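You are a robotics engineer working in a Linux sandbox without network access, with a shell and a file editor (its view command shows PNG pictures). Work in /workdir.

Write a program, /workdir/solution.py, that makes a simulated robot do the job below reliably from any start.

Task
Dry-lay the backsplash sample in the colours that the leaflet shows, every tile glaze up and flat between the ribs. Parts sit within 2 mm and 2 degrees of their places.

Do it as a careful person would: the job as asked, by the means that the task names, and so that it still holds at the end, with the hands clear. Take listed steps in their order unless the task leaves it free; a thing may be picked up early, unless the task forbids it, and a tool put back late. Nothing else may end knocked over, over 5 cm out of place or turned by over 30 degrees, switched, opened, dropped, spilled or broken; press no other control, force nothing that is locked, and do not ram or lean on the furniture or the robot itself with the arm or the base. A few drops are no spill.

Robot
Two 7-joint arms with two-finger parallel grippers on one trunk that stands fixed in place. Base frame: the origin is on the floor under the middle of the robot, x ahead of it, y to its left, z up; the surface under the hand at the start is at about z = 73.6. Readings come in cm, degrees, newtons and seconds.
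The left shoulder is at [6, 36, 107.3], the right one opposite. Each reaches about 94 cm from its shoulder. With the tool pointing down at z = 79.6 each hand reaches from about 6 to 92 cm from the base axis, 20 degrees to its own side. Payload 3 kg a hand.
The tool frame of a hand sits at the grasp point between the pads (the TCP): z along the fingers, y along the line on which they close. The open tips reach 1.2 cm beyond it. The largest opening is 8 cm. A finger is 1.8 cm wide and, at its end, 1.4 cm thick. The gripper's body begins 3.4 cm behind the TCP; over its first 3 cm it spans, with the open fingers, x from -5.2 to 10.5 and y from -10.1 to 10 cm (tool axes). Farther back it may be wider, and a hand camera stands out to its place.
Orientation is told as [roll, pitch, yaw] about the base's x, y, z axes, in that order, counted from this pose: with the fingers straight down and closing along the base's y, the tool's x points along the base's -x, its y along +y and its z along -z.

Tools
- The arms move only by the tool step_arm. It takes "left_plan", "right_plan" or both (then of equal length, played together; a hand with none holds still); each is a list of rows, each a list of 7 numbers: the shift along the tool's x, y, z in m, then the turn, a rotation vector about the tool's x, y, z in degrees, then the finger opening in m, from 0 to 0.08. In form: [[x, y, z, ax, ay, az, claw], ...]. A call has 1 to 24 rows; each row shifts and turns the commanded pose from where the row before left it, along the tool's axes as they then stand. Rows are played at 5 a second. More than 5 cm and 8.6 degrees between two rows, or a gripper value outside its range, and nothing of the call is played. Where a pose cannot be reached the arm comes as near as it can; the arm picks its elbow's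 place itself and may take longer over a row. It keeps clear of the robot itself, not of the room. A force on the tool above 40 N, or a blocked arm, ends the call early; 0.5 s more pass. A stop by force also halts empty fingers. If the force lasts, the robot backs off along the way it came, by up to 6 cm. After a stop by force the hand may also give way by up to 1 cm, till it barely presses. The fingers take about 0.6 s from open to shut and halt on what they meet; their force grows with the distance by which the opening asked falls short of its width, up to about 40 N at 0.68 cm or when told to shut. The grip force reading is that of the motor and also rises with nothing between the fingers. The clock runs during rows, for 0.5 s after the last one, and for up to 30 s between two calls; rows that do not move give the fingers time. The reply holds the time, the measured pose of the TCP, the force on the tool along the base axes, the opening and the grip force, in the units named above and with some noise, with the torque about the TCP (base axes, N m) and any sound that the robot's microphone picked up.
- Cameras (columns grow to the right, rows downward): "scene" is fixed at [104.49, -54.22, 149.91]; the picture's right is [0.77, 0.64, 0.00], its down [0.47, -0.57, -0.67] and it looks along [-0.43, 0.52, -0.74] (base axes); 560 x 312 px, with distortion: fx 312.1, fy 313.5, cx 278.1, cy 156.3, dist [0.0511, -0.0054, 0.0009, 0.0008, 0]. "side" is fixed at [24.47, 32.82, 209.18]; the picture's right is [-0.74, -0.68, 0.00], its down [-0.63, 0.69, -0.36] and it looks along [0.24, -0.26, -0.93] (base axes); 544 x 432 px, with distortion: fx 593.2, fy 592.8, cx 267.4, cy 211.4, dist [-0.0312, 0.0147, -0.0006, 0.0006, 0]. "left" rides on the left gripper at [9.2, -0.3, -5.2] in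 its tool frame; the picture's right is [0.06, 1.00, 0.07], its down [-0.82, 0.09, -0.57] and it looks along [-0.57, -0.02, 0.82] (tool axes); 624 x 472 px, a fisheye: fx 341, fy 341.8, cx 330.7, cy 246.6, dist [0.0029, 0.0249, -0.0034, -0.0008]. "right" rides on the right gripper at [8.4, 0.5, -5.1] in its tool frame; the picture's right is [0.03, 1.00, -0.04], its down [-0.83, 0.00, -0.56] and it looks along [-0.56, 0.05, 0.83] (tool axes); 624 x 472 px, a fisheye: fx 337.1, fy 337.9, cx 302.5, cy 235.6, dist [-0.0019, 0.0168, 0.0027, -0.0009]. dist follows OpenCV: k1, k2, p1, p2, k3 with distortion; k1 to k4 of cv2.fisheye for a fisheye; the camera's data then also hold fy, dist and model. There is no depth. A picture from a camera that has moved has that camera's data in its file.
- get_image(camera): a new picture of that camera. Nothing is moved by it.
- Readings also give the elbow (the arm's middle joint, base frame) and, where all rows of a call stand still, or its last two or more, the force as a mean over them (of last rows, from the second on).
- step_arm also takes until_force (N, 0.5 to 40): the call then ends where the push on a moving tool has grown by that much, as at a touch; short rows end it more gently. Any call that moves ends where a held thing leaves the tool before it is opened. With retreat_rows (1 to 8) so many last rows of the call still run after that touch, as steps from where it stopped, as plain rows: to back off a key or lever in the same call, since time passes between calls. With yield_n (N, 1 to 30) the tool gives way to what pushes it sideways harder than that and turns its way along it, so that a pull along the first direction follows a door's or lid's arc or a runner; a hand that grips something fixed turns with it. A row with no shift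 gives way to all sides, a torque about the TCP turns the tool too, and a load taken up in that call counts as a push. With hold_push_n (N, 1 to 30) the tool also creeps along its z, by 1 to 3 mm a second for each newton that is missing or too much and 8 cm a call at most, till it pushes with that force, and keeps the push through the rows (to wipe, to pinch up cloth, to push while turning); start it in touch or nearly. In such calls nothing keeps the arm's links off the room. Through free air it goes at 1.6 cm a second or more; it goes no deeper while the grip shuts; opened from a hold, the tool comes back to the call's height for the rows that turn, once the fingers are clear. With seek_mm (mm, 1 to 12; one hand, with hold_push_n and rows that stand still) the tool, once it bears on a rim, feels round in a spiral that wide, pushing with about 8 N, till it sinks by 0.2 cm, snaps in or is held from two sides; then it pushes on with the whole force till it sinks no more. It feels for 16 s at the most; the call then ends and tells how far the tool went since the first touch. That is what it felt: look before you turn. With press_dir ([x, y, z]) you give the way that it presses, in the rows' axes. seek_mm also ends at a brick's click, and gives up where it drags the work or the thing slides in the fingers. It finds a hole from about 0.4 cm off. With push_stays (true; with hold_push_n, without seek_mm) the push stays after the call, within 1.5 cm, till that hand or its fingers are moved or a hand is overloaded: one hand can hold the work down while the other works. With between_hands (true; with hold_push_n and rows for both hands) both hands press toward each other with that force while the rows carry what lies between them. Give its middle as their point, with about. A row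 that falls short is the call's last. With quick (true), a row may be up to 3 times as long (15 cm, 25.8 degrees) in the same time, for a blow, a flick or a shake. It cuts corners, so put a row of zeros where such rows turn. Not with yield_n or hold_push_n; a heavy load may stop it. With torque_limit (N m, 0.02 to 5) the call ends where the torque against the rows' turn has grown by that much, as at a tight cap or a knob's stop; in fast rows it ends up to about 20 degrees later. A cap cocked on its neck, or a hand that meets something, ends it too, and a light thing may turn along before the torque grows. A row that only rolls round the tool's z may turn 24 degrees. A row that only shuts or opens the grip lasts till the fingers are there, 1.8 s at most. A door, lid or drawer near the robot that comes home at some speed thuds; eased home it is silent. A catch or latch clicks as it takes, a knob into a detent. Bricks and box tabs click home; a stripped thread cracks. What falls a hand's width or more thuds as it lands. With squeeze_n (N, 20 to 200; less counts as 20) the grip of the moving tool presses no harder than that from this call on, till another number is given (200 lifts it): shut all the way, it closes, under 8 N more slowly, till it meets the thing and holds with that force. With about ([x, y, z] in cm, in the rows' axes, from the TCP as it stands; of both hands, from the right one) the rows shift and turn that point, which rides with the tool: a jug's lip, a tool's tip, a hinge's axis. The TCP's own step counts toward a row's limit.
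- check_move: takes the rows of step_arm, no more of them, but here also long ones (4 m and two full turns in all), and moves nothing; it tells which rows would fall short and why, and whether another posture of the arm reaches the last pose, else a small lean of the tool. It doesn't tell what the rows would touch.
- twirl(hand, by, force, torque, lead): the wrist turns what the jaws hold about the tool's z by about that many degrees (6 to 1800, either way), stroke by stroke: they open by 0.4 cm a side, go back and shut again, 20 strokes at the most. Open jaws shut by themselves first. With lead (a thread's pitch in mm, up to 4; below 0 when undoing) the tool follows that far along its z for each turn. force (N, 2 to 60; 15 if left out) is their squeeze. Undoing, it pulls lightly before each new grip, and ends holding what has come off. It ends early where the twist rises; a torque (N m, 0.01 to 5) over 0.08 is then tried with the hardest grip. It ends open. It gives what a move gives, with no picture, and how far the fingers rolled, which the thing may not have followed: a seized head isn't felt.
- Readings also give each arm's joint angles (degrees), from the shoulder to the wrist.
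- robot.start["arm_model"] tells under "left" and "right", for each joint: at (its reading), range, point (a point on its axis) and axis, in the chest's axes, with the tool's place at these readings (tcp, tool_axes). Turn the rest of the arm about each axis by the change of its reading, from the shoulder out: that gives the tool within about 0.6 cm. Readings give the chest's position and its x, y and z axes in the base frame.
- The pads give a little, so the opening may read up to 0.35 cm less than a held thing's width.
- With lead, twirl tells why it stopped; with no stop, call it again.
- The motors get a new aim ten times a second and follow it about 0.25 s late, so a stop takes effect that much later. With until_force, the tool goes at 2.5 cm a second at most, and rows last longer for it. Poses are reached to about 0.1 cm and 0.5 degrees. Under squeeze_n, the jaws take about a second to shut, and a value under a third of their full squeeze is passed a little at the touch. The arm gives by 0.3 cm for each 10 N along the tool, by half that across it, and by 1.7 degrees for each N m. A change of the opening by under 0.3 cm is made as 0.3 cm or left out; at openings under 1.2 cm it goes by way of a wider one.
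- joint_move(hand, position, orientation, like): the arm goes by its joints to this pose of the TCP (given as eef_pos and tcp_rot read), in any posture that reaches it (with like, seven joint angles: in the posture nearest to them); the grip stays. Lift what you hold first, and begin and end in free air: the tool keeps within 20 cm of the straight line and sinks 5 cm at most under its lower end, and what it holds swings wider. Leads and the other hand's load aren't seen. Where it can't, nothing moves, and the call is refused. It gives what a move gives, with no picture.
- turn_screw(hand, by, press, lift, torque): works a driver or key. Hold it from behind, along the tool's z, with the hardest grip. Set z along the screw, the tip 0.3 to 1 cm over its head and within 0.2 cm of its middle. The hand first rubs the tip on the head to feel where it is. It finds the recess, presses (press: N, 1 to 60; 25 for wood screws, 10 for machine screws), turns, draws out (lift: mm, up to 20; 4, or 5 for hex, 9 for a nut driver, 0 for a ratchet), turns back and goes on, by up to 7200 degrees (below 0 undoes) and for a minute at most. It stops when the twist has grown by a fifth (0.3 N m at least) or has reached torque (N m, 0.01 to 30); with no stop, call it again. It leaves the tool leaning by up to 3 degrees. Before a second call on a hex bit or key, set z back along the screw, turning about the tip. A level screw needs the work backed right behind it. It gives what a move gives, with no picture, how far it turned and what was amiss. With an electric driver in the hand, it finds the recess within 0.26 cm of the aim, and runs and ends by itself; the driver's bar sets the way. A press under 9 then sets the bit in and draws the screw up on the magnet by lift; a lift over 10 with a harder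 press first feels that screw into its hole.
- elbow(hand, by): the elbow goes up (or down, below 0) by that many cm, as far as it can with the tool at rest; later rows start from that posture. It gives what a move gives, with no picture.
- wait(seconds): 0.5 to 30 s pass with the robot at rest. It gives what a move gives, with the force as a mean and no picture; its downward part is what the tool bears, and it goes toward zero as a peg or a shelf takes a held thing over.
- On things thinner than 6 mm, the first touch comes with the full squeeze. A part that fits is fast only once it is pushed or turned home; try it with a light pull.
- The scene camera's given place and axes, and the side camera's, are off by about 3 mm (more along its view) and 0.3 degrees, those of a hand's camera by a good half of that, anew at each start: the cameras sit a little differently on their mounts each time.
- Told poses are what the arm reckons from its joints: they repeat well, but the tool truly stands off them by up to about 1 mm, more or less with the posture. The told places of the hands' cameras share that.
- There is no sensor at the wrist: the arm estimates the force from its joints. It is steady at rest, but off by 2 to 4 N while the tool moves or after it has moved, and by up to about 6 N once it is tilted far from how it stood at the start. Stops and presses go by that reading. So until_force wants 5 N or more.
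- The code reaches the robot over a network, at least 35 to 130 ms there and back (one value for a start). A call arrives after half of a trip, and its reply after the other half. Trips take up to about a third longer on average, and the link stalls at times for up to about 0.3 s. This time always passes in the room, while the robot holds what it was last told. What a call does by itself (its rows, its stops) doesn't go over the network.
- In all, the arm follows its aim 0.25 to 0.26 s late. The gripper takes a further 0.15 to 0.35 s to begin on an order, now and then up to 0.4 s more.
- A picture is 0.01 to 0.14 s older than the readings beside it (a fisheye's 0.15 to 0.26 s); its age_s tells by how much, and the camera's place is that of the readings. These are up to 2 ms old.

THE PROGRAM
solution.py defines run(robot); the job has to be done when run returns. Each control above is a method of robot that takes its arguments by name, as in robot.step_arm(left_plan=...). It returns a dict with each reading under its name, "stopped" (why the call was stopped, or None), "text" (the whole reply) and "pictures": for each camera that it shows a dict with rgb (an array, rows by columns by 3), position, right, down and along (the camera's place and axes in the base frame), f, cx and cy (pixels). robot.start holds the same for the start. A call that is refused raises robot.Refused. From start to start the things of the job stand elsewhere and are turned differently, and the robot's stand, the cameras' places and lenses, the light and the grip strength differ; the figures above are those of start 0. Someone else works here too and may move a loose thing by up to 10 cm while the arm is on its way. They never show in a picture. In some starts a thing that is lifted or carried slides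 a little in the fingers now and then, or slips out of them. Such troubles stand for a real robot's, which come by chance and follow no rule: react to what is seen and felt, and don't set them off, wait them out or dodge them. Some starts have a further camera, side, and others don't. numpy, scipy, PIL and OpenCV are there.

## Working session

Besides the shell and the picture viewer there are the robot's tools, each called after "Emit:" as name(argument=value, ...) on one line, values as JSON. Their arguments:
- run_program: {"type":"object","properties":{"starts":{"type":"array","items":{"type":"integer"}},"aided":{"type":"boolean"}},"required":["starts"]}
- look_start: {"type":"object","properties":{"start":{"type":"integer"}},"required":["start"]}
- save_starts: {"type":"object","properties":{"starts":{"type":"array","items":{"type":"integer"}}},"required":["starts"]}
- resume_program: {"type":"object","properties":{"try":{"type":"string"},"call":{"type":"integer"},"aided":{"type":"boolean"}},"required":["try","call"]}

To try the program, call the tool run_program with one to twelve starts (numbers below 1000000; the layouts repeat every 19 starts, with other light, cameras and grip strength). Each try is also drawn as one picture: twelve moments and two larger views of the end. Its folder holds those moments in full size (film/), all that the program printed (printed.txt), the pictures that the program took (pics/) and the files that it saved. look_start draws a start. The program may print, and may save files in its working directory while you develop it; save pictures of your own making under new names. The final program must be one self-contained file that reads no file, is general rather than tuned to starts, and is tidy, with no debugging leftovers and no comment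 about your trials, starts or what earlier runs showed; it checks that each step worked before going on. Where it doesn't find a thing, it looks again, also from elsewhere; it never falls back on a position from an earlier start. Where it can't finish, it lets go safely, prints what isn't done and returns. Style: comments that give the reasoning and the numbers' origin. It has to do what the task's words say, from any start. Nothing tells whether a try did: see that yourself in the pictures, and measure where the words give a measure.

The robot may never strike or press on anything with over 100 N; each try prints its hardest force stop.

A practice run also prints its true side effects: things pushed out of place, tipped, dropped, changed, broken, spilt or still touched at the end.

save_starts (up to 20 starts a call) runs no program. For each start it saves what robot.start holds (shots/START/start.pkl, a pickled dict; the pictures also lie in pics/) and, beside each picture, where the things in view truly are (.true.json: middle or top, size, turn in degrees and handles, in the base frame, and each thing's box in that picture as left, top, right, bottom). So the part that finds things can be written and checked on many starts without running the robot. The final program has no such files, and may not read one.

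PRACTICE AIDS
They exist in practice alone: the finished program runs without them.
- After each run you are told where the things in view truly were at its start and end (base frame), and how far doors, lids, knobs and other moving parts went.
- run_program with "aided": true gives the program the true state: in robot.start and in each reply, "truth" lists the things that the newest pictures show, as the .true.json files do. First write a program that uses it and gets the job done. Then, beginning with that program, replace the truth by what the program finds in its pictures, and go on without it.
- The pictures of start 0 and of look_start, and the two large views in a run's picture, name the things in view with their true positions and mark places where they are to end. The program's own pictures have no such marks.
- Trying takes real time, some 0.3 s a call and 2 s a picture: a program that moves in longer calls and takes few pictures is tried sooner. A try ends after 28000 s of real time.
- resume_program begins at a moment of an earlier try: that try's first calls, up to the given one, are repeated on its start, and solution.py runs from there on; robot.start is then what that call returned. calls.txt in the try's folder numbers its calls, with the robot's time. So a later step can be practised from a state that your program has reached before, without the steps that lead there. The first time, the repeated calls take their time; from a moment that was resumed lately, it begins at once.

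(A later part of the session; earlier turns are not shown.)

```bash
cd /workdir && cat src/d_*.py src/e_*.py src/f_*.py
```

```text
# -------------------------------------------------------- finding the board
def detail(image, fine, coarse):
    """What is left of an image between two blurs, which are given in cells."""
    image = image.astype(np.float32)
    return cv2.GaussianBlur(image, (0, 0), fine) - cv2.GaussianBlur(image, (0, 0), coarse)


def peak(scores):
    index = np.unravel_index(scores.argmax(), scores.shape)
    return scores[index], index


def sight_board(view, height):
    """The board as it would lie with its floor at this height, or None if it doesn't show.

    The ribs make thin dark lines; their pattern is matched at every place,
    turn and size in the picture as seen from above.
    """
    cell, half = 0.4, 56
    grid = lattice((-30, -60), (60, 60), cell) + [*view.camera.p[:2], height + RIB_HEIGHT / 2]
    lines = np.clip(-detail(view.tints(grid)[..., 0], 0.7, 2), -0.06, 0.06) * view.sees(grid)

    def match(yaw, scale):
        pattern = np.zeros((2 * half + 1,) * 2, np.uint8)
        ends = np.array(rib_lines()) @ turn(z=yaw)[:2, :2].T * scale / cell + half
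        cv2.polylines(pattern, np.int32(ends[..., ::-1] * 16), False, 255, 1, cv2.LINE_AA, 4)
        scores = cv2.matchTemplate(lines, detail(pattern, 0.7, 2), cv2.TM_CCORR_NORMED)
        return (*peak(scores), yaw, scale)

    _, _, yaw, scale = max(match(a, s) for a in range(-42, 43, 3) for s in np.arange(0.88, 1.13, 0.04))
    score, (row, column), yaw, scale = max(
        match(yaw + a / 2, scale + s / 100) for a in range(-3, 4) for s in range(-2, 3))
    if score < 0.3:            # the board scores about 0.55, wood grain under 0.2
        return None
    return Board(Pose(grid[row + half, column + half], turn(z=yaw)).at_height(height), scale, {})


def board_at(sightings, height):
    """Each (eye, board) slid along its line of sight to this height: their mean and spread."""
    shares = [(eye[2] - height) / (eye[2] - board.pose.p[2]) for eye, board in sightings]
    slid = np.array([[*(eye + k * (board.pose.p - eye)), board.pose.yaw, k * board.scale]
                     for k, (eye, board) in zip(shares, sightings)])
    *middle, yaw, scale = slid.mean(0)
    return Board(Pose(middle, turn(z=yaw)), scale, {}), np.linalg.norm(slid[:, :2].std(0))


# ------------------------------------------------------ reading the leaflet
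def leaflet_plane(views, board):
    """The plane behind the board in which two views show the same print.

    Its x runs up the sheet from the table, its z out of the print.
    """
    grid = lattice((3, -15), (21, 15), 0.15)

    def plane(x):
        ahead, slope, yaw = x
        return board.pose @ Pose([ahead, 0, -SLAB[2] - BASE[2]], turn(z=yaw) @ turn(y=-slope))

    def unlike(x):
        one, other = (detail(view.tints(plane(x).place(grid))[..., 0], 1.5, 12) for view in views)
        return -np.corrcoef(one.ravel(), other.ravel())[0, 1]

    start = np.array(min(itertools.product(range(18, 42, 2), [60], (-12, 0, 12)), key=unlike), float)
    steps = np.vstack([np.zeros(3), np.diag([1, 4, 4])])
    return plane(minimize(unlike, start, method='Nelder-Mead',
                          options={'initial_simplex': start + steps, 'xatol': 0.03}).x)


def read_panel(view, sheet):
    """Find the drawing "from above" on the sheet: each pocket's colour and the sheet as a box.

    The drawing is the place and size at which every pocket of the board's
    pattern is filled with a colour that its shape comes in.
    """
    cell = 0.1
    grid = lattice((0, -32), (30, 32), cell)
    tints, seen = view.tints(sheet.place(grid)), view.sees(sheet.place(grid))
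    paper = np.median(view.tints(sheet.place(lattice((3, -15), (21, 15), 0.5))), (0, 1))
    tints += TINT['white'] - paper
    maps = {colour: np.float32(likeness(tints, colour) * seen) for colour in CELLS}
    # Printed white is a shade darker than the paper, so bare paper doesn't pass for it.
    maps['white'] = np.float32(ramp(tints[..., 0], -0.1, 0.1) * seen)
    best = (0,)
    for size in np.geomspace(0.25, 0.45, 24):          # of the drawing against the board
        reach = int(3 * PITCH * size / cell) + 1
        fills = []
        for pocket in POCKETS:
            corners = np.round(pocket_corners(pocket, 0.8) * size / cell).astype(int)
            row, column = corners.mean(0).astype(int) + reach
            rows, columns = np.subtract(seen.shape, 2 * reach)
            fills.append({colour: cv2.blur(maps[colour], tuple(np.ptp(corners, axis=0)[::-1]))
                          [row:row + rows, column:column + columns]
                          for colour in CELLS if CELLS[colour] == pocket[2:4]})
        score, at = peak(np.mean([np.max(list(fill.values()), 0) for fill in fills], 0))
        if score > best[0]:
            best = (score, size, grid[at[0] + reach, at[1] + reach],
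                    [max((fill[colour][at], colour) for colour in fill) for fill in fills])
    _, size, middle, fills = best
    if min(fills)[0] < 0.5:
        return None
    # The drawing is in the right corner of a sheet that is 3.3 times as wide.
    width = 6 * PITCH * size
    box = span_box(sheet, (0, middle[1] - 0.7 * width, -3), (2.5 * width, middle[1] + 2.7 * width, 0))
    return {pocket: colour for pocket, (_, colour) in zip(POCKETS, fills)}, box


# -------------------------------------------------------- finding the tiles
# How far a tile may be from a first guess: x, y, z and the turns about them.
FLAT = (0.6, 0.6, 0.04, 0.2, 0.2, 6)
LEANING = (0.6, 0.6, 0.1, 2, 1.5, 6)


def plank_tint(view, board):
    """The plank's tint in this picture, from the plank itself and from the empty pockets."""
    plank = board.plank
    grid = plank.pose.place(lattice(-plank.half[:2], plank.half[:2], 1.0) + plank.half[2] * UP)
    on_board = (abs(board.pose.local(grid))[..., :2] < np.array(SLAB[:2]) / 2 * board.scale).all(-1)
    tints = view.tints(grid) - on_board[..., None] * np.array(TINT['board'])
    seen = view.sees(grid, board.laid_tiles())
    return np.median(tints[seen] if seen.sum() > 60 else tint(view.rgb).reshape(-1, 3), 0)


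def shows_glaze(tile, views, board, others):
    """The share of a tile's top that has its colour, each spot taken where it glints least."""
    grid = tile.pose.place(lattice(0.4 - tile.half[:2], tile.half[:2] - 0.4, 0.6) + tile.half[2] * UP)
    tints = np.array([view.tints(grid) - plank_tint(view, board) for view in views])
    seen = np.array([view.sees(grid, others) for view in views])
    dullest = np.where(seen, tints[..., 0], np.inf).argmin(0)
    like = likeness(np.take_along_axis(tints, dullest[None, ..., None], 0)[0], tile.colour)
    return like[seen.any(0)].sum() / max(seen.any(0).sum(), like.size / 2)


def resting(tile, solids, margin):
    """The tile let down on the solids: on the plane over them that is lowest under its middle."""
    level = Pose(tile.pose.p, turn(z=tile.pose.yaw))
    points = lattice(margin - tile.half[:2], tile.half[:2] - margin, 0.2).reshape(-1, 3)
    under = heights(solids, level.place(points), 0.04)
    *slope, height = linprog(UP, -(points + UP), -under, bounds=(None, None)).x
    lean = turn(*np.degrees(np.arctan([slope[1], -slope[0]])))
    return tile.moved(level.at_height(height) @ Pose(R=lean) @ Pose(tile.half[2] * UP))


def locate(guess, views, solids):
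    """Fit a roughly placed tile as it would rest on the solids.

    A side shows as two parallel edges and the fit may settle on the wrong one,
    so a poor fit is tried again from either side of the guess.
    """
    solids = [box for box in solids if box.distance(guess.pose.p) < guess.half[0] + 4]
    best = None
    for shift in ((0, 0), (0, 0.5), (0, -0.5), (0.7, 0), (-0.7, 0)):
        tile = guess.moved(guess.pose @ Pose([*shift, 0]))
        for margin, reach in ((0.5, 0.7), (0.15, 0.35)):
            tile = resting(tile, solids, margin)
            found = fit(tile, views, solids, FLAT if tile.pose.tilt < 0.5 else LEANING, reach)
            tile = found.model
        best = found if best is None or found.support > best.support else best
        if not 0.4 < best.support < 0.88:
            break
    return best


def tile_guesses(views, board, colours):
    """Places where a tile-shaped patch has a glaze's colour and its surroundings have not."""
    cell = 0.3
    grid = board.pose.place(lattice((-33, -57), (30, 57), cell))
    grid[..., 2] = heights(board.solids(), grid) + THICK
    tints = np.array([view.tints(grid) - plank_tint(view, board) for view in views])
    seen = np.array([view.sees(grid) for view in views])
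    near = lattice((-9, -9), (9, 9), cell)
    guesses = []
    for colour in colours:
        like = likeness(tints, colour)
        for layer, view in zip(like, views):
            # Where a laid tile of this colour shows, there's no telling if another lies on it.
            beyond = grid + 8 * unit(grid - view.camera.p)
            for tile in board.laid_tiles():
                if tile.colour == colour:
                    layer[np.isfinite(tile.entry(view.camera.p, beyond, 0.2))] *= 0.4
        like = np.float32((like * seen).sum(0) / np.maximum(seen.sum(0), 1))
        half, yaws = board.tile(colour, Pose()).half, np.arange(0, 180, 5)
        scores = []
        for yaw in yaws:
            out = (abs(near @ turn(z=yaw)) - half)[..., :2].max(-1)
            inside, ring = out < 0, (out > 0.1) & (out < 0.9)
            scores.append(cv2.filter2D(like, -1, inside / inside.sum() - ring / ring.sum()))
        scores = np.array(scores)
        for _ in range(7):
            score, (index, row, column) = peak(scores)
            if score < 0.22:
                break
            tile = board.tile(colour, Pose(grid[row, column] - half[2] * UP, board.pose.R @ turn(z=yaws[index])))
            guesses.append((score, tile))
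            scores[:, (abs(tile.pose.local(grid)) < 1.4 * half)[..., :2].all(-1)] = 0
    return [tile for _, tile in sorted(guesses, key=lambda guess: -guess[0])]


def find_tiles(views, board, missing, known):
    """Loose tiles, up to the `missing` number of each colour, apart from the `known` boxes.

    A guess counts if both its edges and its colour bear it out.  Real tiles
    have a support over 0.7 and nearly all their glaze; shadows fall short in one.
    """
    scores = {}
    for guess in tile_guesses(views, board, missing):
        found = locate(guess, views, board.solids(each_rib=True) + known + list(scores))
        tile, others = found.model, board.laid_tiles() + known + list(scores)
        if (found.support > 0.6 and found.count > 20
                and all(other.distance(tile.pose.p) > 0.2 for other in others)):
            glaze = shows_glaze(tile, views, board, others)
            if glaze > 0.8:
                scores[tile] = found.support + glaze
    ranked = sorted(scores, key=scores.get, reverse=True)
    return [tile for colour, count in missing.items() for tile in [t for t in ranked if t.colour == colour][:count]]


# ----------------------------------------------------------------- the arms
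class Setback(Exception):
    """A step did not work; the hand is made free and the step is planned anew."""


TOUCH = 6      # the lightest touch that stands out of the force reading's 2 to 4 N of error
GUARD = 9      # ends a move near things when it meets what it should not


class Arm:
    def __init__(self, robot, name):
        self.robot, self.name = robot, name
        self.side = 1 if name == 'left' else -1
        model = robot.start['arm_model'][name]
        self.shoulder = np.add(robot.start['chest position'], model['point'][0])
        self.middle = np.mean(model['range'][-1]) * self.side      # of the wrist's turn
        self.mount = np.zeros(6)       # error of the camera's told pose
        self.offset = np.zeros(3)      # makes both arms agree on where the board is
        self.read(robot.start)
        self.aim, self.opening = self.pose, min(self.gap, OPEN)

    def read(self, reply):
        angles = Rotation.from_euler('xyz', reply[self.name + '_tcp_rot'], degrees=True)
        self.pose = Pose(reply[self.name + '_eef_pos'] + self.offset, angles.as_matrix() @ DOWN)
        self.gap = reply[self.name + '_finger_gap']

    def rebase(self, shift):
        self.offset = self.offset + shift
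        self.pose, self.aim = self.pose.shifted(shift), self.aim.shifted(shift)

    def bearing(self, point):
        x, y, _ = point - self.shoulder
        return np.degrees(np.arctan2(y, x))

    def twist(self, pose):
        """The wrist's turn, counted from the middle of its range: the yaw less the arm's bearing."""
        return (pose.yaw - self.bearing(pose.p) - self.middle + 180) % 360 - 180

    def strain(self, pose):
        """Least, and 0, with the camera on the robot's side and a little outward."""
        return abs(self.twist(pose) - 25 * self.side) / 100

    def slack(self, pose):
        """How much farther than this pose the arm could stretch.

        By the arm model the wrist lies 20.7 cm behind the TCP and 8.8 cm off
        the tool's axis, and at most 71.9 cm from the shoulder.
        """
        if abs(self.twist(pose)) > 150:        # the joint goes 164 degrees either way
            return -np.inf
        x, y, z = pose.local(self.shoulder)
        return 71.9 - np.hypot(np.hypot(x, y) - 8.8, z + 20.7)

    def nearest(self, pose):
        """The pose, drawn level toward the shoulder until it is well in reach."""
        inward = unit((self.shoulder - pose.p) * [1, 1, 0])
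        return next((pose.shifted(k * inward) for k in range(40) if self.slack(pose.shifted(k * inward)) > 2), pose)

    def way(self, start, goal, step):
        """Poses up to the goal, at most `step` cm and 8 degrees apart."""
        yaw = self.twist(goal) + self.bearing(goal.p) - self.twist(start) - self.bearing(start.p)
        lean = turn_vector(start.R.T @ turn(z=-yaw) @ goal.R)
        shift = goal.p - start.p
        count = int(max(np.linalg.norm(shift) / step, (abs(yaw) + np.linalg.norm(lean)) / 8)) + 1
        return [Pose(start.p + t * shift, turn(z=t * yaw) @ start.R @ turn(*t * lean))
                for t in np.arange(1, count + 1) / count]

    def move(self, *goals, step=4.0, opening=None, rest=2, **options):
        """Go through the goals and stand for `rest` rows.  Returns why it was stopped, if it was."""
        self.opening = self.opening if opening is None else opening
        poses = [self.aim]
        for goal in goals:
            poses += self.way(poses[-1], goal, step)
        rows = []
        for pose in poses[1:] + poses[-1:] * rest:
            change = self.aim.inverse() @ pose
            row = np.r_[change.p.round(2), turn_vector(change.R).round(1)]
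            self.aim = self.aim.nudged(row)
            rows.append(np.r_[row[:3] / 100, row[3:], self.opening / 100].tolist())
        for first in range(0, len(rows), 24):
            try:
                reply = self.robot.step_arm(**{self.name + '_plan': rows[first:first + 24]}, **options)
            except self.robot.Refused as refusal:
                self.aim = self.pose
                raise Setback(f'a move was refused: {refusal}') from refusal
            self.read(reply)
            if reply['stopped']:
                break
        # After a stop, or a row that fell short, the robot goes on from where the tool is.
        if reply['stopped'] or np.linalg.norm(self.aim.p - self.pose.p) > 1:
            self.aim = self.pose
        return reply['stopped']

    def correct(self, goal):
        """Take out the last millimetre that friction in the joints leaves after a move."""
        for _ in range(3):
            error = self.pose.inverse() @ goal
            if np.linalg.norm(error.p * [1, 1, 0.5]) < 0.045 and np.linalg.norm(turn_vector(error.R)) < 0.45:
                break
            self.aim = self.pose
            self.move(goal, rest=1)

    def set_fingers(self, opening):
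        self.move(opening=min(opening, OPEN), rest=1)

    def feel(self, goal):
        """Creep toward the goal.  Returns whether something was touched on the way."""
        return bool(self.move(goal, step=0.15, rest=0, until_force=TOUCH))

    def look(self):
        picture = self.robot.get_image(camera=self.name)['pictures'][self.name]
        view = View(picture, self.mount, hand_boxes(self.pose, self.gap))
        view.told = view.told.shifted(self.offset)
        return view


# ----------------------------------------------------------------- planning
# The fingertips take a tile by its top 0.3 cm only.  When they come down on
# the neighbours, its underside is then 0.2 cm down between the ribs.
GRIP_DEPTH = 0.3
PLAY = 0.3                     # the fingers come down this much wider than the tile
SLACK = 0.7                    # an arm stays this far short of its full stretch


def turns_of(tile):
    """The turns about its z that leave a tile looking the same."""
    return [Pose(R=turn(z=yaw)) for yaw in range(0, 360, 90 if tile.half[0] == tile.half[1] else 180)]


def holds_of(tile, square_on):
    """Poses of the tool in a tile's axes in which it grips the tile, each with a cost.

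    Only a grip that is square on will do for laying.  A leaning hand reaches
    farther and clears the leaflet, as long as one fingertip stays over the
    plank while the other still gets below the tile's edge.
    """
    offsets = [x for x in np.arange(-3, 4) * 0.8 if abs(x) < tile.half[0] - 1.3]
    ways = itertools.product((0, 0.24, -0.24, 0.46, -0.46), range(-28, 29, 7), offsets)
    for (stagger, pitch, offset), turned in itertools.product([(0, 0, 0)] if square_on else ways, turns_of(tile)):
        roll = np.degrees(np.arctan(stagger / (2 * tile.half[1])))
        depth = GRIP_DEPTH + 0.42 * abs(stagger) - 0.8 * abs(np.sin(np.radians(pitch)))
        tips = Pose([offset, 0, tile.half[2] - depth], turn(x=roll) @ turn(y=pitch) @ DOWN)
        yield abs(offset) + 6 * abs(stagger) + abs(pitch) / 6, turned @ tips @ Pose(-TIP * UP)


@dataclass
class Grip:
    arm: Arm
    tile: Tile
    hold: Pose


class Scene:
    """What is known of the table, and what the arms can do on it."""

    def __init__(self, arms):
        self.arms, self.board = arms, None
        self.fixtures, self.loose = [], []     # the leaflet; the tiles that are not laid yet
        self.margin = 0.1      # room beside the fingers: twice the error of a close look

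    def solids(self, but=None, each_rib=False):
        return self.board.solids(each_rib) + self.fixtures + [t for t in self.loose if t is not but]

    def clear(self, tool, gap, solids):
        points = tool.place(hand_points(gap, self.margin))
        return all(box.distance(points).min() > 0.02 for box in solids)

    def laying_pose(self, arm, pocket, tile, hold):
        """Where the tool stands when the tile that it holds lies in the pocket."""
        seat = self.board.seat(pocket)
        return min((seat @ turned @ hold for turned in turns_of(tile)), key=arm.strain)

    def layers(self, pocket):
        """The arms that reach this pocket, the nearer first."""
        tool = self.board.seat(pocket) @ Pose(2 * UP)
        slack = {arm: arm.slack(Pose(tool.p, DOWN)) for arm in self.arms}
        return sorted((arm for arm in self.arms if slack[arm] > SLACK), key=lambda arm: -slack[arm])

    def grips(self, tile, arms, square_on, solids):
        """The grips on a tile that are in reach and have room, best first."""
        options = []
        for cost, hold in holds_of(tile, square_on):
            tool = tile.pose @ hold
            for arm in arms:
                if arm.slack(tool) > SLACK and tool.tilt < 35:
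                    options.append((cost + arm.strain(tool) + 1.5 / arm.slack(tool), arm, hold))
        solids = [box for box in solids if box.distance(tile.pose.p) < 16]
        for cost, arm, hold in sorted(options, key=lambda option: option[0]):
            if self.clear(tile.pose @ hold, 2 * tile.half[1] + PLAY, solids):
                yield cost, Grip(arm, tile, hold)

    def laying_grip(self, tile, pocket, solids):
        """The best grip with which this tile goes straight to the pocket: (cost, grip) or None."""
        way = np.linalg.norm(self.board.seat(pocket).p - tile.pose.p)
        return next(((cost + way / 10, grip) for cost, grip in self.grips(tile, self.layers(pocket), True, solids)
                     if grip.arm.slack(self.laying_pose(grip.arm, pocket, tile, grip.hold)) > SLACK), None)

    def free_place(self, grip, pocket):
        """A pose on the table before the plank from which the tile can go on to the pocket."""
        board, tile = self.board, grip.tile
        front = (BASE_AHEAD - BASE[0] / 2) * board.scale - tile.half[1] - 3
        height = tile.half[2] - (SLAB[2] + BASE[2]) * board.scale
        places = [board.pose @ Pose([x, y, height], turn(z=90)) @ turned for x in (front, front - 6)
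                  for y in range(-30, 31, 3) for turned in turns_of(tile)]
        solids = self.solids(but=tile)

        def cost(place):
            turning = abs(grip.arm.twist(place @ grip.hold) - grip.arm.twist(tile.pose @ grip.hold))
            return (np.linalg.norm(place.p - tile.pose.p) + np.linalg.norm(place.p - board.seat(pocket).p)
                    + turning / 10)

        for place in sorted(places, key=cost):
            tool = place @ grip.hold
            if (grip.arm.slack(tool) > 3 * SLACK
                    and all(t.distance(place.p) > tile.half[0] + 3 for t in self.loose if t is not tile)
                    and self.clear(tool, 2 * tile.half[1] + PLAY, solids)
                    and self.laying_grip(tile.moved(place), pocket, solids)):
                return place
        return None

    def pressing_poses(self, tile):
        """Arms and poses with the shut fingertips on a tile's middle, the most upright first."""
        top = tile.pose.place(tile.half[2] * UP)
        corners = lattice((-FINGER_WIDTH / 2, -FINGER_THICK), (FINGER_WIDTH / 2, FINGER_THICK), 2) + TIP * UP
        for lean, yaw in itertools.product(range(0, 36, 5), (0, -90, -180)):
            for arm in sorted(self.arms, key=lambda arm: np.linalg.norm(top - arm.shoulder)):
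                R = turn(z=arm.bearing(top)) @ turn(y=-lean) @ turn(z=yaw * arm.side) @ DOWN
                tips = corners.reshape(-1, 3) @ R.T
                depth = tips @ tile.pose.R[:, 2]
                yield arm, Pose(top - tips[depth < depth.min() + 0.1].mean(0), R)

    def slides(self, tile):
        """Shifts by which a fingertip can slide the tile without its meeting anything or tipping.

        Yields (arm, pose of the tool, shift), the shortest first.
        """
        solids = self.solids(but=tile)
        rim = tile.pose.place(outline(tile.half + 0.15, 0.5, 0)[0])
        foot = tile.pose.place(outline(tile.half * 0.5, 2, 0)[0] - tile.half[2] * UP)
        ways = [turn(z=angle)[:, 0] for angle in self.board.pose.yaw + np.arange(0, 360, 22.5)]
        presses = [(arm, tool) for arm, tool in self.pressing_poses(tile)
                   if arm.slack(tool) > SLACK and self.clear(tool, 0, solids)]
        for length in range(1, 15):
            ways = [way for way in ways if (heights(solids, rim + length * way) < rim[:, 2]).all()
                    and (heights(solids, foot + length * way) > heights(solids, foot).min() - 0.1).all()]
            for way in ways:
                for arm, tool in presses:
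                    end = tool.shifted(length * way)
                    if arm.slack(end) > SLACK and self.clear(end, 0, solids):
                        yield arm, tool, length * way
                        break

    def plan(self, tiles, pocket, may_lay=True):
        """The next thing to do to get one of these tiles to the pocket.

        Laying it at once is best.  Next best is a short slide that gives the
        fingers room or brings it in reach, then carrying it to the table
        between both arms, and last a slide after which that can be done.
        """
        def fetch(tile, solids):
            for cost, grip in itertools.islice(self.grips(tile, self.arms, False, solids), 12):
                place = self.free_place(grip, pocket)
                if place:
                    return cost, grip, place
            return None

        def lay(tile, solids):
            return self.laying_grip(tile, pocket, solids)

        for kind, test, longest in (('lay', lay, 5), ('fetch', fetch, 15))[0 if may_lay else 1:]:
            options = list(filter(None, (test(tile, self.solids(but=tile)) for tile in tiles)))
            if options:
                return kind, min(options, key=lambda option: option[0])[1:]
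            for tile in tiles:
                solids = self.solids(but=tile)
                for arm, tool, shift in self.slides(tile):
                    length = np.linalg.norm(shift)
                    if length > longest + 0.5:
                        break
                    # A slide may fall a little short, so it has to serve 0.4 cm before its end too.
                    if all(test(tile.moved(tile.pose.shifted(k * shift)), solids) for k in (1 - 0.4 / length, 1)):
                        options.append((length, arm, tile, tool, shift))
                        break
            if options:
                return 'slide', min(options, key=lambda option: option[0])[1:]
        return None, ()
```

```bash
cd /workdir && cat src/g_*.py; ls runs/008_start0 runs/008_start15; ls runs/008_start0/pics | wc -l; du -sh runs/*; df -h /workdir
```

```text
# ------------------------------------------------------------------ the job
TABLE = 73.6                   # the table's rough height, from the data sheet
PRESS = 0.25                   # aiming this far past a touch presses with about 6 N


class Job(Scene):
    def __init__(self, robot):
        super().__init__([Arm(robot, 'left'), Arm(robot, 'right')])
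        self.colours = {}      # by pocket, from the leaflet
        self.held = None       # the Grip on the tile that is in a hand

    # ---- getting about
    def over_board(self, x, y, z, yaw=0, pitch=0):
        return self.board.pose @ Pose([x, y, z], turn(z=yaw) @ turn(y=pitch) @ DOWN)

    def cruising_height(self, *tools):
        """The height of the TCP at which hand and tile pass over everything on the table.

        A tile is carried only a centimetre clear, so that it lands flat and
        whole if it slips.
        """
        points, clearance = hand_points(OPEN, 0), 2.0
        if self.held:
            tile = self.held.tile.moved(self.held.hold.inverse())
            points, clearance = np.vstack([points, tile.corners()]), 1.0
        top = max([self.board.pose.p[2] + THICK] + [tile.corners()[:, 2].max() for tile in self.loose])
        return top + clearance - min((points @ tool.R[2]).min() for tool in tools)

    def checked(self, arm, stopped):
        if self.held and abs(arm.gap - 2 * self.held.tile.half[1]) > 0.5:
            self.held = None
            raise Setback('the tile slipped out of the fingers')
        if stopped:
            raise Setback('the hand met something on its way')

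    def lift(self, arm, height):
        if arm.aim.p[2] < height - 0.1:
            stopped = arm.move(arm.aim.at_height(height), step=1 if self.held else 3, rest=0)
            self.checked(arm, stopped)

    def cross(self, arm, goal, opening=None):
        """Up, across and down.  The hand turns over the board, where it is clear of the leaflet."""
        low = self.cruising_height(arm.aim, goal)
        self.lift(arm, low)
        start, end = arm.aim, goal.at_height(max(low, goal.p[2]))
        start_back, end_back = (
            pose.shifted(-max(self.board.pose.local(pose.p)[0] - 10, 0) * self.board.pose.R[:, 0])
            for pose in (start, end))
        stopped = arm.move(start_back, end_back, end, step=2 if self.held else 4, opening=opening)
        self.checked(arm, stopped)
        if goal.p[2] < low - 0.1:
            self.checked(arm, arm.move(goal, until_force=GUARD))

    def park(self, arm):
        """Draw a hand back beside its own shoulder, out of the other's way."""
        place = Pose([42, 46 * arm.side, TABLE + 26], DOWN)
        if np.linalg.norm(arm.aim.p - place.p) > 2:
            self.lift(arm, self.cruising_height(arm.aim) + 6)
            self.cross(arm, place, OPEN)

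    def travel(self, arm, goal, opening=None):
        for other in self.arms:
            if other is not arm:
                self.park(other)
        self.cross(arm, goal, opening)

    def look_from(self, arm, pose):
        self.travel(arm, arm.nearest(pose), OPEN)
        return arm.look()

    def touch(self, arm, tool, within):
        """Feel with shut fingers where they should touch.  Returns how much higher they did."""
        self.travel(arm, tool.shifted(within * UP), opening=0)
        arm.correct(tool.shifted(within * UP))
        if not arm.feel(tool.shifted(-within * UP)):
            raise Setback('the fingertips found nothing to touch')
        return arm.pose.p[2] - tool.p[2]

    # ---- finding out how things are
    def find_board(self):
        """Sight the board from high up until two sightings cross."""
        sightings = []
        for (x, y), arm in itertools.product(((56, 19), (42, 24), (56, 42), (68, 24)), self.arms):
            arm.move(arm.aim.at_height(TABLE + 30), Pose([x, y * arm.side, TABLE + 30], DOWN), opening=OPEN)
            view = arm.look()
            board = sight_board(view, TABLE + BASE[2] + SLAB[2])
            if board:
                sightings.append((view.camera.p, board))
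            if len(sightings) > 1:
                board, spread = min((board_at(sightings[-2:], TABLE + z) for z in np.arange(-3, 8, 0.1)),
                                    key=lambda crossing: crossing[1])
                if spread < 0.8:
                    return board
        raise Setback('the backer board is not in sight')

    def measure_board(self, arm):
        """Feel the board's height in an oblong pocket, then see it from five sides."""
        pocket = min((p for p in POCKETS if p[2:] == (2, 1, 90)),
                     key=lambda p: np.linalg.norm(self.board.seat(p).p - arm.shoulder))
        floor = self.board.seat(pocket).at_height(self.board.pose.p[2] + TIP)
        rise = self.touch(arm, Pose(floor.p, self.board.pose.R @ DOWN), 2.0)
        views = [self.look_from(arm, self.over_board(x, y * arm.side, z + rise, -yaw * arm.side))
                 for x, y, z, yaw in ((0, 3, 5, 0), (-2, 6, 5, 90), (-2, 3, 9, 170), (0, 0, 11, 90), (0, 3, 13, 0))]
        board, support = calibrate(self.board.moved(self.board.pose.shifted(rise * UP)), views)
        if support < 0.7:
            raise Setback('the ribs do not match the pattern')
        return board

    def read_leaflet(self):
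        """Read the colours, until two views agree on them."""
        arm = min(self.arms, key=lambda arm: np.linalg.norm(self.board.pose.p - arm.shoulder))
        for x, y, z in ((11, 0, 26), (5, -6, 24), (5, 8, 28)):
            views = [self.look_from(arm, self.over_board(x, y + apart, z, pitch=-33)) for apart in (4, -7)]
            sheet = leaflet_plane(views, self.board)
            one, other = (read_panel(view, sheet) for view in views)
            if one and other and one[0] == other[0]:
                self.colours, self.fixtures = other[0], [other[1]]
                return
        raise Setback('the leaflet cannot be read')

    def prepare(self):
        left, right = self.arms
        self.board = self.find_board()
        self.board = self.measure_board(left)
        right.rebase(self.board.pose.p - self.measure_board(right).pose.p)
        self.read_leaflet()
        self.survey()

    def follow_board(self, views, hidden_by, reach):
        """The board has play in its cleats and the plank is loose, so keep track of them."""
        board = self.board
        found = fit(board, views, board.laid_tiles() + hidden_by, (0.3, 0.3, 0.05, 0.05, 0.05, 0.7), reach)
        if found.support > 0.6:
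            pose = found.model.pose
            self.board = board.moved(Pose(pose.p, turn(z=pose.yaw)).at_height(board.pose.p[2]))
        return found

    def survey(self, near=None):
        """Look round, first `near` a point, until every tile that is still needed is found."""
        spots = [(x, y * side) for ring in (((-3, 27), (5, 11)), ((-11, 7), (8, 33), (-22, 10)), ((-16, 31), (0, 44)))
                 for side in (1, -1) for x, y in ring]
        if near is not None:   # the camera looks at the table about 6 cm ahead of the TCP
            x, y, _ = self.board.pose.local(near)
            spots = [(min(x - 2, 10), y + 5), (min(x - 9, 4), y - 5)] + \
                sorted(spots, key=lambda spot: np.hypot(spot[0] + 6 - x, spot[1] - y))
        needed = Counter(colour for pocket, colour in self.colours.items() if pocket not in self.board.laid)
        views, before = [], self.loose
        for x, y in spots:
            pose = self.over_board(x, y, 15 if near is not None and len(views) < 2 else 23)
            views.append(self.look_from(self.handiest(pose), pose))
            if len(views) % 2:
                continue
            self.follow_board(views, before, 0.8)
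            kept = [tile for tile in before if not any(view.sees(tile.corners()).all() for view in views)]
            missing = needed - Counter(tile.colour for tile in kept)
            self.loose = kept + find_tiles(views, self.board, missing, kept + self.fixtures)
            if not needed - Counter(tile.colour for tile in self.loose):
                return

    def handiest(self, pose):
        """The arm that reaches a pose and has the shorter way to it."""
        return min(self.arms, key=lambda arm: (max(3 - arm.slack(pose), 0), np.linalg.norm(arm.aim.p - pose.p)))

    def confirm(self, arm, tile, tool):
        """Look at a tile closely from over `tool`.  Returns how it has to be moved to be right."""
        views = [self.look_from(arm, tool.shifted(5 * UP))]
        found = locate(tile, views, self.solids(but=tile, each_rib=True))
        if found.support < 0.55:
            self.loose.remove(tile)
            raise Setback(f'the {tile.colour} tile is not where it was')
        change, tile.pose = found.model.pose @ tile.pose.inverse(), found.model.pose
        for other in self.loose:
            if other is not tile and other.distance(tile.pose.p) < tile.half[1] + 2.5:
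                found = fit(other, views, self.solids(but=other), FLAT, 0.3)
                if found.support > 0.7:
                    other.pose = found.model.pose
        return change

    # ---- handling a tile
    def slide(self, arm, tile, tool, shift):
        """Press on a tile and draw it along: the pads grip better than the clay does."""
        start = tile.pose.p
        self.confirm(arm, tile, tool)
        off = tile.pose.p - start
            return
        if abs(self.touch(arm, tool.shifted(off), 0.8)) > 0.4:
            raise Setback(f'the fingertips missed the {tile.colour} tile')
        pressed = arm.aim.shifted(-PRESS * UP)
        self.checked(arm, arm.move(pressed, pressed.shifted(shift), step=0.3, until_force=2 * GUARD))
        tile.pose = tile.pose.shifted(shift)

    def pick(self, grip):
        """Grip a tile.  Returns False if the close look calls for another plan."""
        arm, tile, width = grip.arm, grip.tile, 2 * grip.tile.half[1]
        self.confirm(arm, tile, tile.pose @ grip.hold)
        tool = tile.pose @ grip.hold
        if arm.slack(tool) < SLACK / 2 or not self.clear(tool, width + PLAY / 2, self.solids(but=tile)):
            return False
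        above = tool @ Pose(-1.2 * UP)
        self.travel(arm, above, width + PLAY)
        arm.correct(above)
        if arm.move(tool, until_force=TOUCH) or tool.local(arm.pose.p)[2] < -0.13:
            self.margin += 0.15
            raise Setback(f'the fingers did not get down beside the {tile.colour} tile')
        arm.set_fingers(0)
        # Shutting has centred the tile and turned it square; its height is unchanged.
        centred = (arm.pose @ grip.hold.inverse()).at_height(tile.pose.p[2])
        found = fit(tile.moved(centred), [arm.look()], self.solids(but=tile), (0.4, 0.1, 0.03, 0.3, 0.3, 1), 0.4)
        if abs(arm.gap - width) > 0.4 or found.support < 0.5:
            arm.set_fingers(width + PLAY)
            raise Setback(f'the {tile.colour} tile is not between the fingers')
        self.loose.remove(tile)
        self.held = Grip(arm, tile, found.model.pose.inverse() @ arm.pose)
        return True

    def release(self):
        grip, self.held = self.held, None
        grip.arm.set_fingers(2 * grip.tile.half[1] + 2 * PLAY)

    def set_down(self, place):
        arm, tile, tool = self.held.arm, self.held.tile, place @ self.held.hold
        self.travel(arm, tool.shifted(1.6 * UP))       # a tile that has slid hangs up to 1.3 cm lower
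        touched = arm.feel(tool.shifted(-0.7 * UP))
        self.checked(arm, None)
        if not touched:
            raise Setback('there is nothing to set the tile down on')
        self.release()
        self.loose.append(tile.moved(place))

    def aim_at(self, pocket):
        """Measure the board and the hold from beside the pocket, which the tile would hide."""
        grip, views = self.held, []
        arm, tile = grip.arm, grip.tile
        tool = self.laying_pose(arm, pocket, tile, grip.hold)
        aside = np.copysign(tile.half[1] + 1.6, tool.local(self.board.pose.p)[1])
        x, y = np.array(pocket[:2]) * PITCH
        lever = np.array([[1, 0, 0, 0, 0, -np.radians(y)], [0, 1, 0, 0, 0, np.radians(x)]])
        for shift in ((2, aside), (-2, -aside), (4, -aside)):
            pose = (tool @ Pose([*shift, 0])).at_height(self.cruising_height(tool))
            self.travel(arm, pose if arm.slack(pose) > SLACK else arm.nearest(pose))
            views.append(arm.look())
            held = fit(tile.moved(arm.pose @ grip.hold.inverse()), views[-1:], (), (0.05, 0.03, 0.03, 0.3, 0.7, 0.3), 0.25)
            if held.support < 0.55:
                raise Setback('the tile has slid in the fingers')
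            grip.hold = held.model.pose.inverse() @ arm.pose
            views[-1].hand.append(held.model)
            found = self.follow_board(views, self.loose, 0.5)
            # A tile has 0.08 cm of room on each side; the pocket is to be known to a quarter of that.
            if found.support > 0.6 and np.diag(lever @ found.covariance @ lever.T).max() < 0.02 ** 2:
                break
        if found.support <= 0.6:
            raise Setback('the board is not where it was')
        return self.laying_pose(arm, pocket, tile, grip.hold)

    def insert(self, pocket):
        """Lower the held tile between the ribs until it or the fingertips bear, and let go."""
        arm = self.held.arm
        for _ in range(2):
            tool = self.aim_at(pocket)
            self.travel(arm, tool.shifted((THICK + 0.3) * UP))
            arm.correct(tool.shifted((THICK + 0.3) * UP))
            over_ribs = tool.shifted((RIB_HEIGHT + 0.2) * UP)
            if not arm.feel(over_ribs):
                arm.correct(over_ribs)
                arm.feel(tool.shifted(-0.4 * UP))
            self.checked(arm, None)
            if arm.pose.p[2] < over_ribs.p[2]:
                return self.release()
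        raise Setback('the tile does not go down between its neighbours')

    def tile_in(self, pocket, views):
        """Fit the tile that lies in or on a pocket."""
        tile = self.board.tile(self.colours[pocket], self.board.seat(pocket))
        others = [box for box in self.solids(each_rib=True) if 0 < box.distance(tile.pose.p) < 10]
        return fit(tile, views, others, (0.3, 0.3, 0.15, 3, 2, 2), 0.6)

    def settle(self, arm, pocket):
        """See and feel that a tile lies flat in its pocket; rub it home if it rides on a rib."""
        colour = self.colours[pocket]
        for _ in range(4):
            tile = self.board.tile(colour, self.board.seat(pocket))
            tool = self.laying_pose(arm, pocket, tile, Pose((tile.half[2] + TIP) * UP, DOWN))
            views = [self.look_from(arm, tool @ Pose([1.5, 0, -4.5]))]
            self.follow_board(views, self.loose + [tile], 0.3)
            found = self.tile_in(pocket, views)
            if found.support < 0.45:
                raise Setback(f'the {colour} tile does not show in its pocket')
            home = (self.board.seat(pocket).p - found.model.pose.p) * [1, 1, 0]
            # With one edge on a rib, a tile's middle is half a rib, 0.25 cm, too high.
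            if self.touch(arm, tool, THICK) < 0.15:
                self.board.laid[pocket] = colour
                return
            # The arm gives by 0.2 cm before the tile moves.  Once the tile drops, the press is gone.
            pressed = arm.aim.shifted(-PRESS * UP)
            circle = [pressed.shifted(home + 0.35 * turn(z=angle) @ unit(home)) for angle in range(0, 361, 45)]
            arm.move(pressed, *circle, step=0.15, until_force=2 * GUARD)
        raise Setback(f'the {colour} tile does not go flat')

    # ---- the order of work
    def advance(self, pocket):
        """Do the next thing toward filling a pocket."""
        colour, seat = self.colours[pocket], self.board.seat(pocket)
        space = self.board.tile(colour, seat)
        tiles = [tile for tile in self.loose if tile.colour == colour]
        in_way = [tile for tile in self.loose
                  if space.distance(tile.pose.at_height(seat.p[2]).place(outline(tile.half, 0.5, 0)[0])).min() < 0.5]
        # A tile that has fallen on the board or on another tile goes first.
        fallen = [tile for tile in tiles if tile.pose.p[2] > self.board.pose.p[2] - 0.3]
        for choice in ([in_way] if in_way else [fallen, tiles]):
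            kind, how = self.plan(choice, pocket, may_lay=choice and all(tile in tiles for tile in choice))
            if kind == 'slide':
                self.slide(*how)
            elif kind == 'fetch' and self.pick(how[0]):
                self.set_down(how[1])
            elif kind == 'lay' and self.pick(how[0]):
                self.insert(pocket)
                self.settle(how[0].arm, pocket)
            if kind:
                return
        self.loose = [tile for tile in self.loose if tile not in tiles + in_way]
        raise Setback(f'no {colour} tile can be got at')

    def free_hand(self, pocket):
        """Put a held tile on the table, or else back, or else let it go where it is."""
        for choose in (lambda: self.free_place(self.held, pocket), lambda: self.held.tile.pose):
            place = self.held and choose()
            if place:
                try:
                    self.set_down(place)
                except Setback as setback:
                    print(f'Setting a tile down: {setback}.')
        if self.held:
            self.held.arm.feel(self.held.arm.aim.at_height(self.board.pose.p[2]))
            self.release()

    def fill(self, pocket):
        self.margin, setbacks, trouble = 0.1, 0, None
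        for _ in range(20):
            try:
                if trouble is not None:
                    self.survey(trouble)
                    trouble = None
                self.advance(pocket)
            except Setback as setback:
                print(f'{describe(pocket, self.colours)}: {setback}.')
                trouble = min(self.arms, key=lambda arm: arm.pose.p[2]).pose.p
                self.free_hand(pocket)
                setbacks += 1
            if pocket in self.board.laid or setbacks > 7:
                return

    def inspect(self):
        """Look the laid tiles over once more and strike off any that is not as it should be."""
        views = [self.look_from(arm, self.over_board(x, y * arm.side, 13))
                 for arm in self.arms for x, y in ((-6, 10), (1, 4))]
        self.follow_board(views, self.loose, 0.4)
        for pocket in list(self.board.laid):
            found = self.tile_in(pocket, views)
            off = self.board.seat(pocket).inverse() @ found.model.pose
            if (found.support < 0.45 or np.linalg.norm(off.p) > 0.2 or max(abs(off.yaw), off.tilt) > 2
                    or shows_glaze(found.model, views, self.board, self.loose) < 0.6):
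                print(f'{describe(pocket, self.colours)} does not pass the last look.')
                del self.board.laid[pocket]

    def work(self):
        for _ in range(3):
            try:
                if self.colours:
                    self.survey(self.board.pose.p)
                else:
                    self.prepare()
                for pocket in POCKETS:
                    if pocket not in self.board.laid:
                        self.fill(pocket)
                self.inspect()
                if len(self.board.laid) == len(POCKETS):
                    return
            except Setback as setback:
                print(f'Looking round: {setback}.')


def describe(pocket, colours):
    return f'Tile {POCKETS.index(pocket) + 1} ({colours.get(pocket, "colour unread")})'


def run(robot):
    job = Job(robot)
    job.work()
    laid = job.board.laid if job.board else {}
    for arm in job.arms if job.board else ():
        try:
            job.park(arm)
        except Setback as setback:
            print(f'The {arm.name} hand is not drawn back: {setback}.')
    undone = [describe(pocket, job.colours) for pocket in POCKETS if pocket not in laid]
    print('Not done: ' + ', '.join(undone) + '.' if undone else 'All tiles are laid and checked.')
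runs/008_start0:
calls.txt
detail.txt
film
film.png
pics
printed.txt
solution.py

runs/008_start15:
calls.txt
detail.txt
film
film.png
pics
printed.txt
solution.py
4360
23M	runs/002_start0
21M	runs/004_start0
5.9M	runs/005_start1
133M	runs/006_start1
136M	runs/006_start10
116M	runs/006_start14
108M	runs/006_start15
136M	runs/006_start17
143M	runs/006_start3
33M	runs/007_start0
9.2M	runs/007_start10
797M	runs/008_start0
538M	runs/008_start15
Filesystem      Size  Used Avail Use% Mounted on
/dev/vda        252G  4.1G   78G   6% /
```

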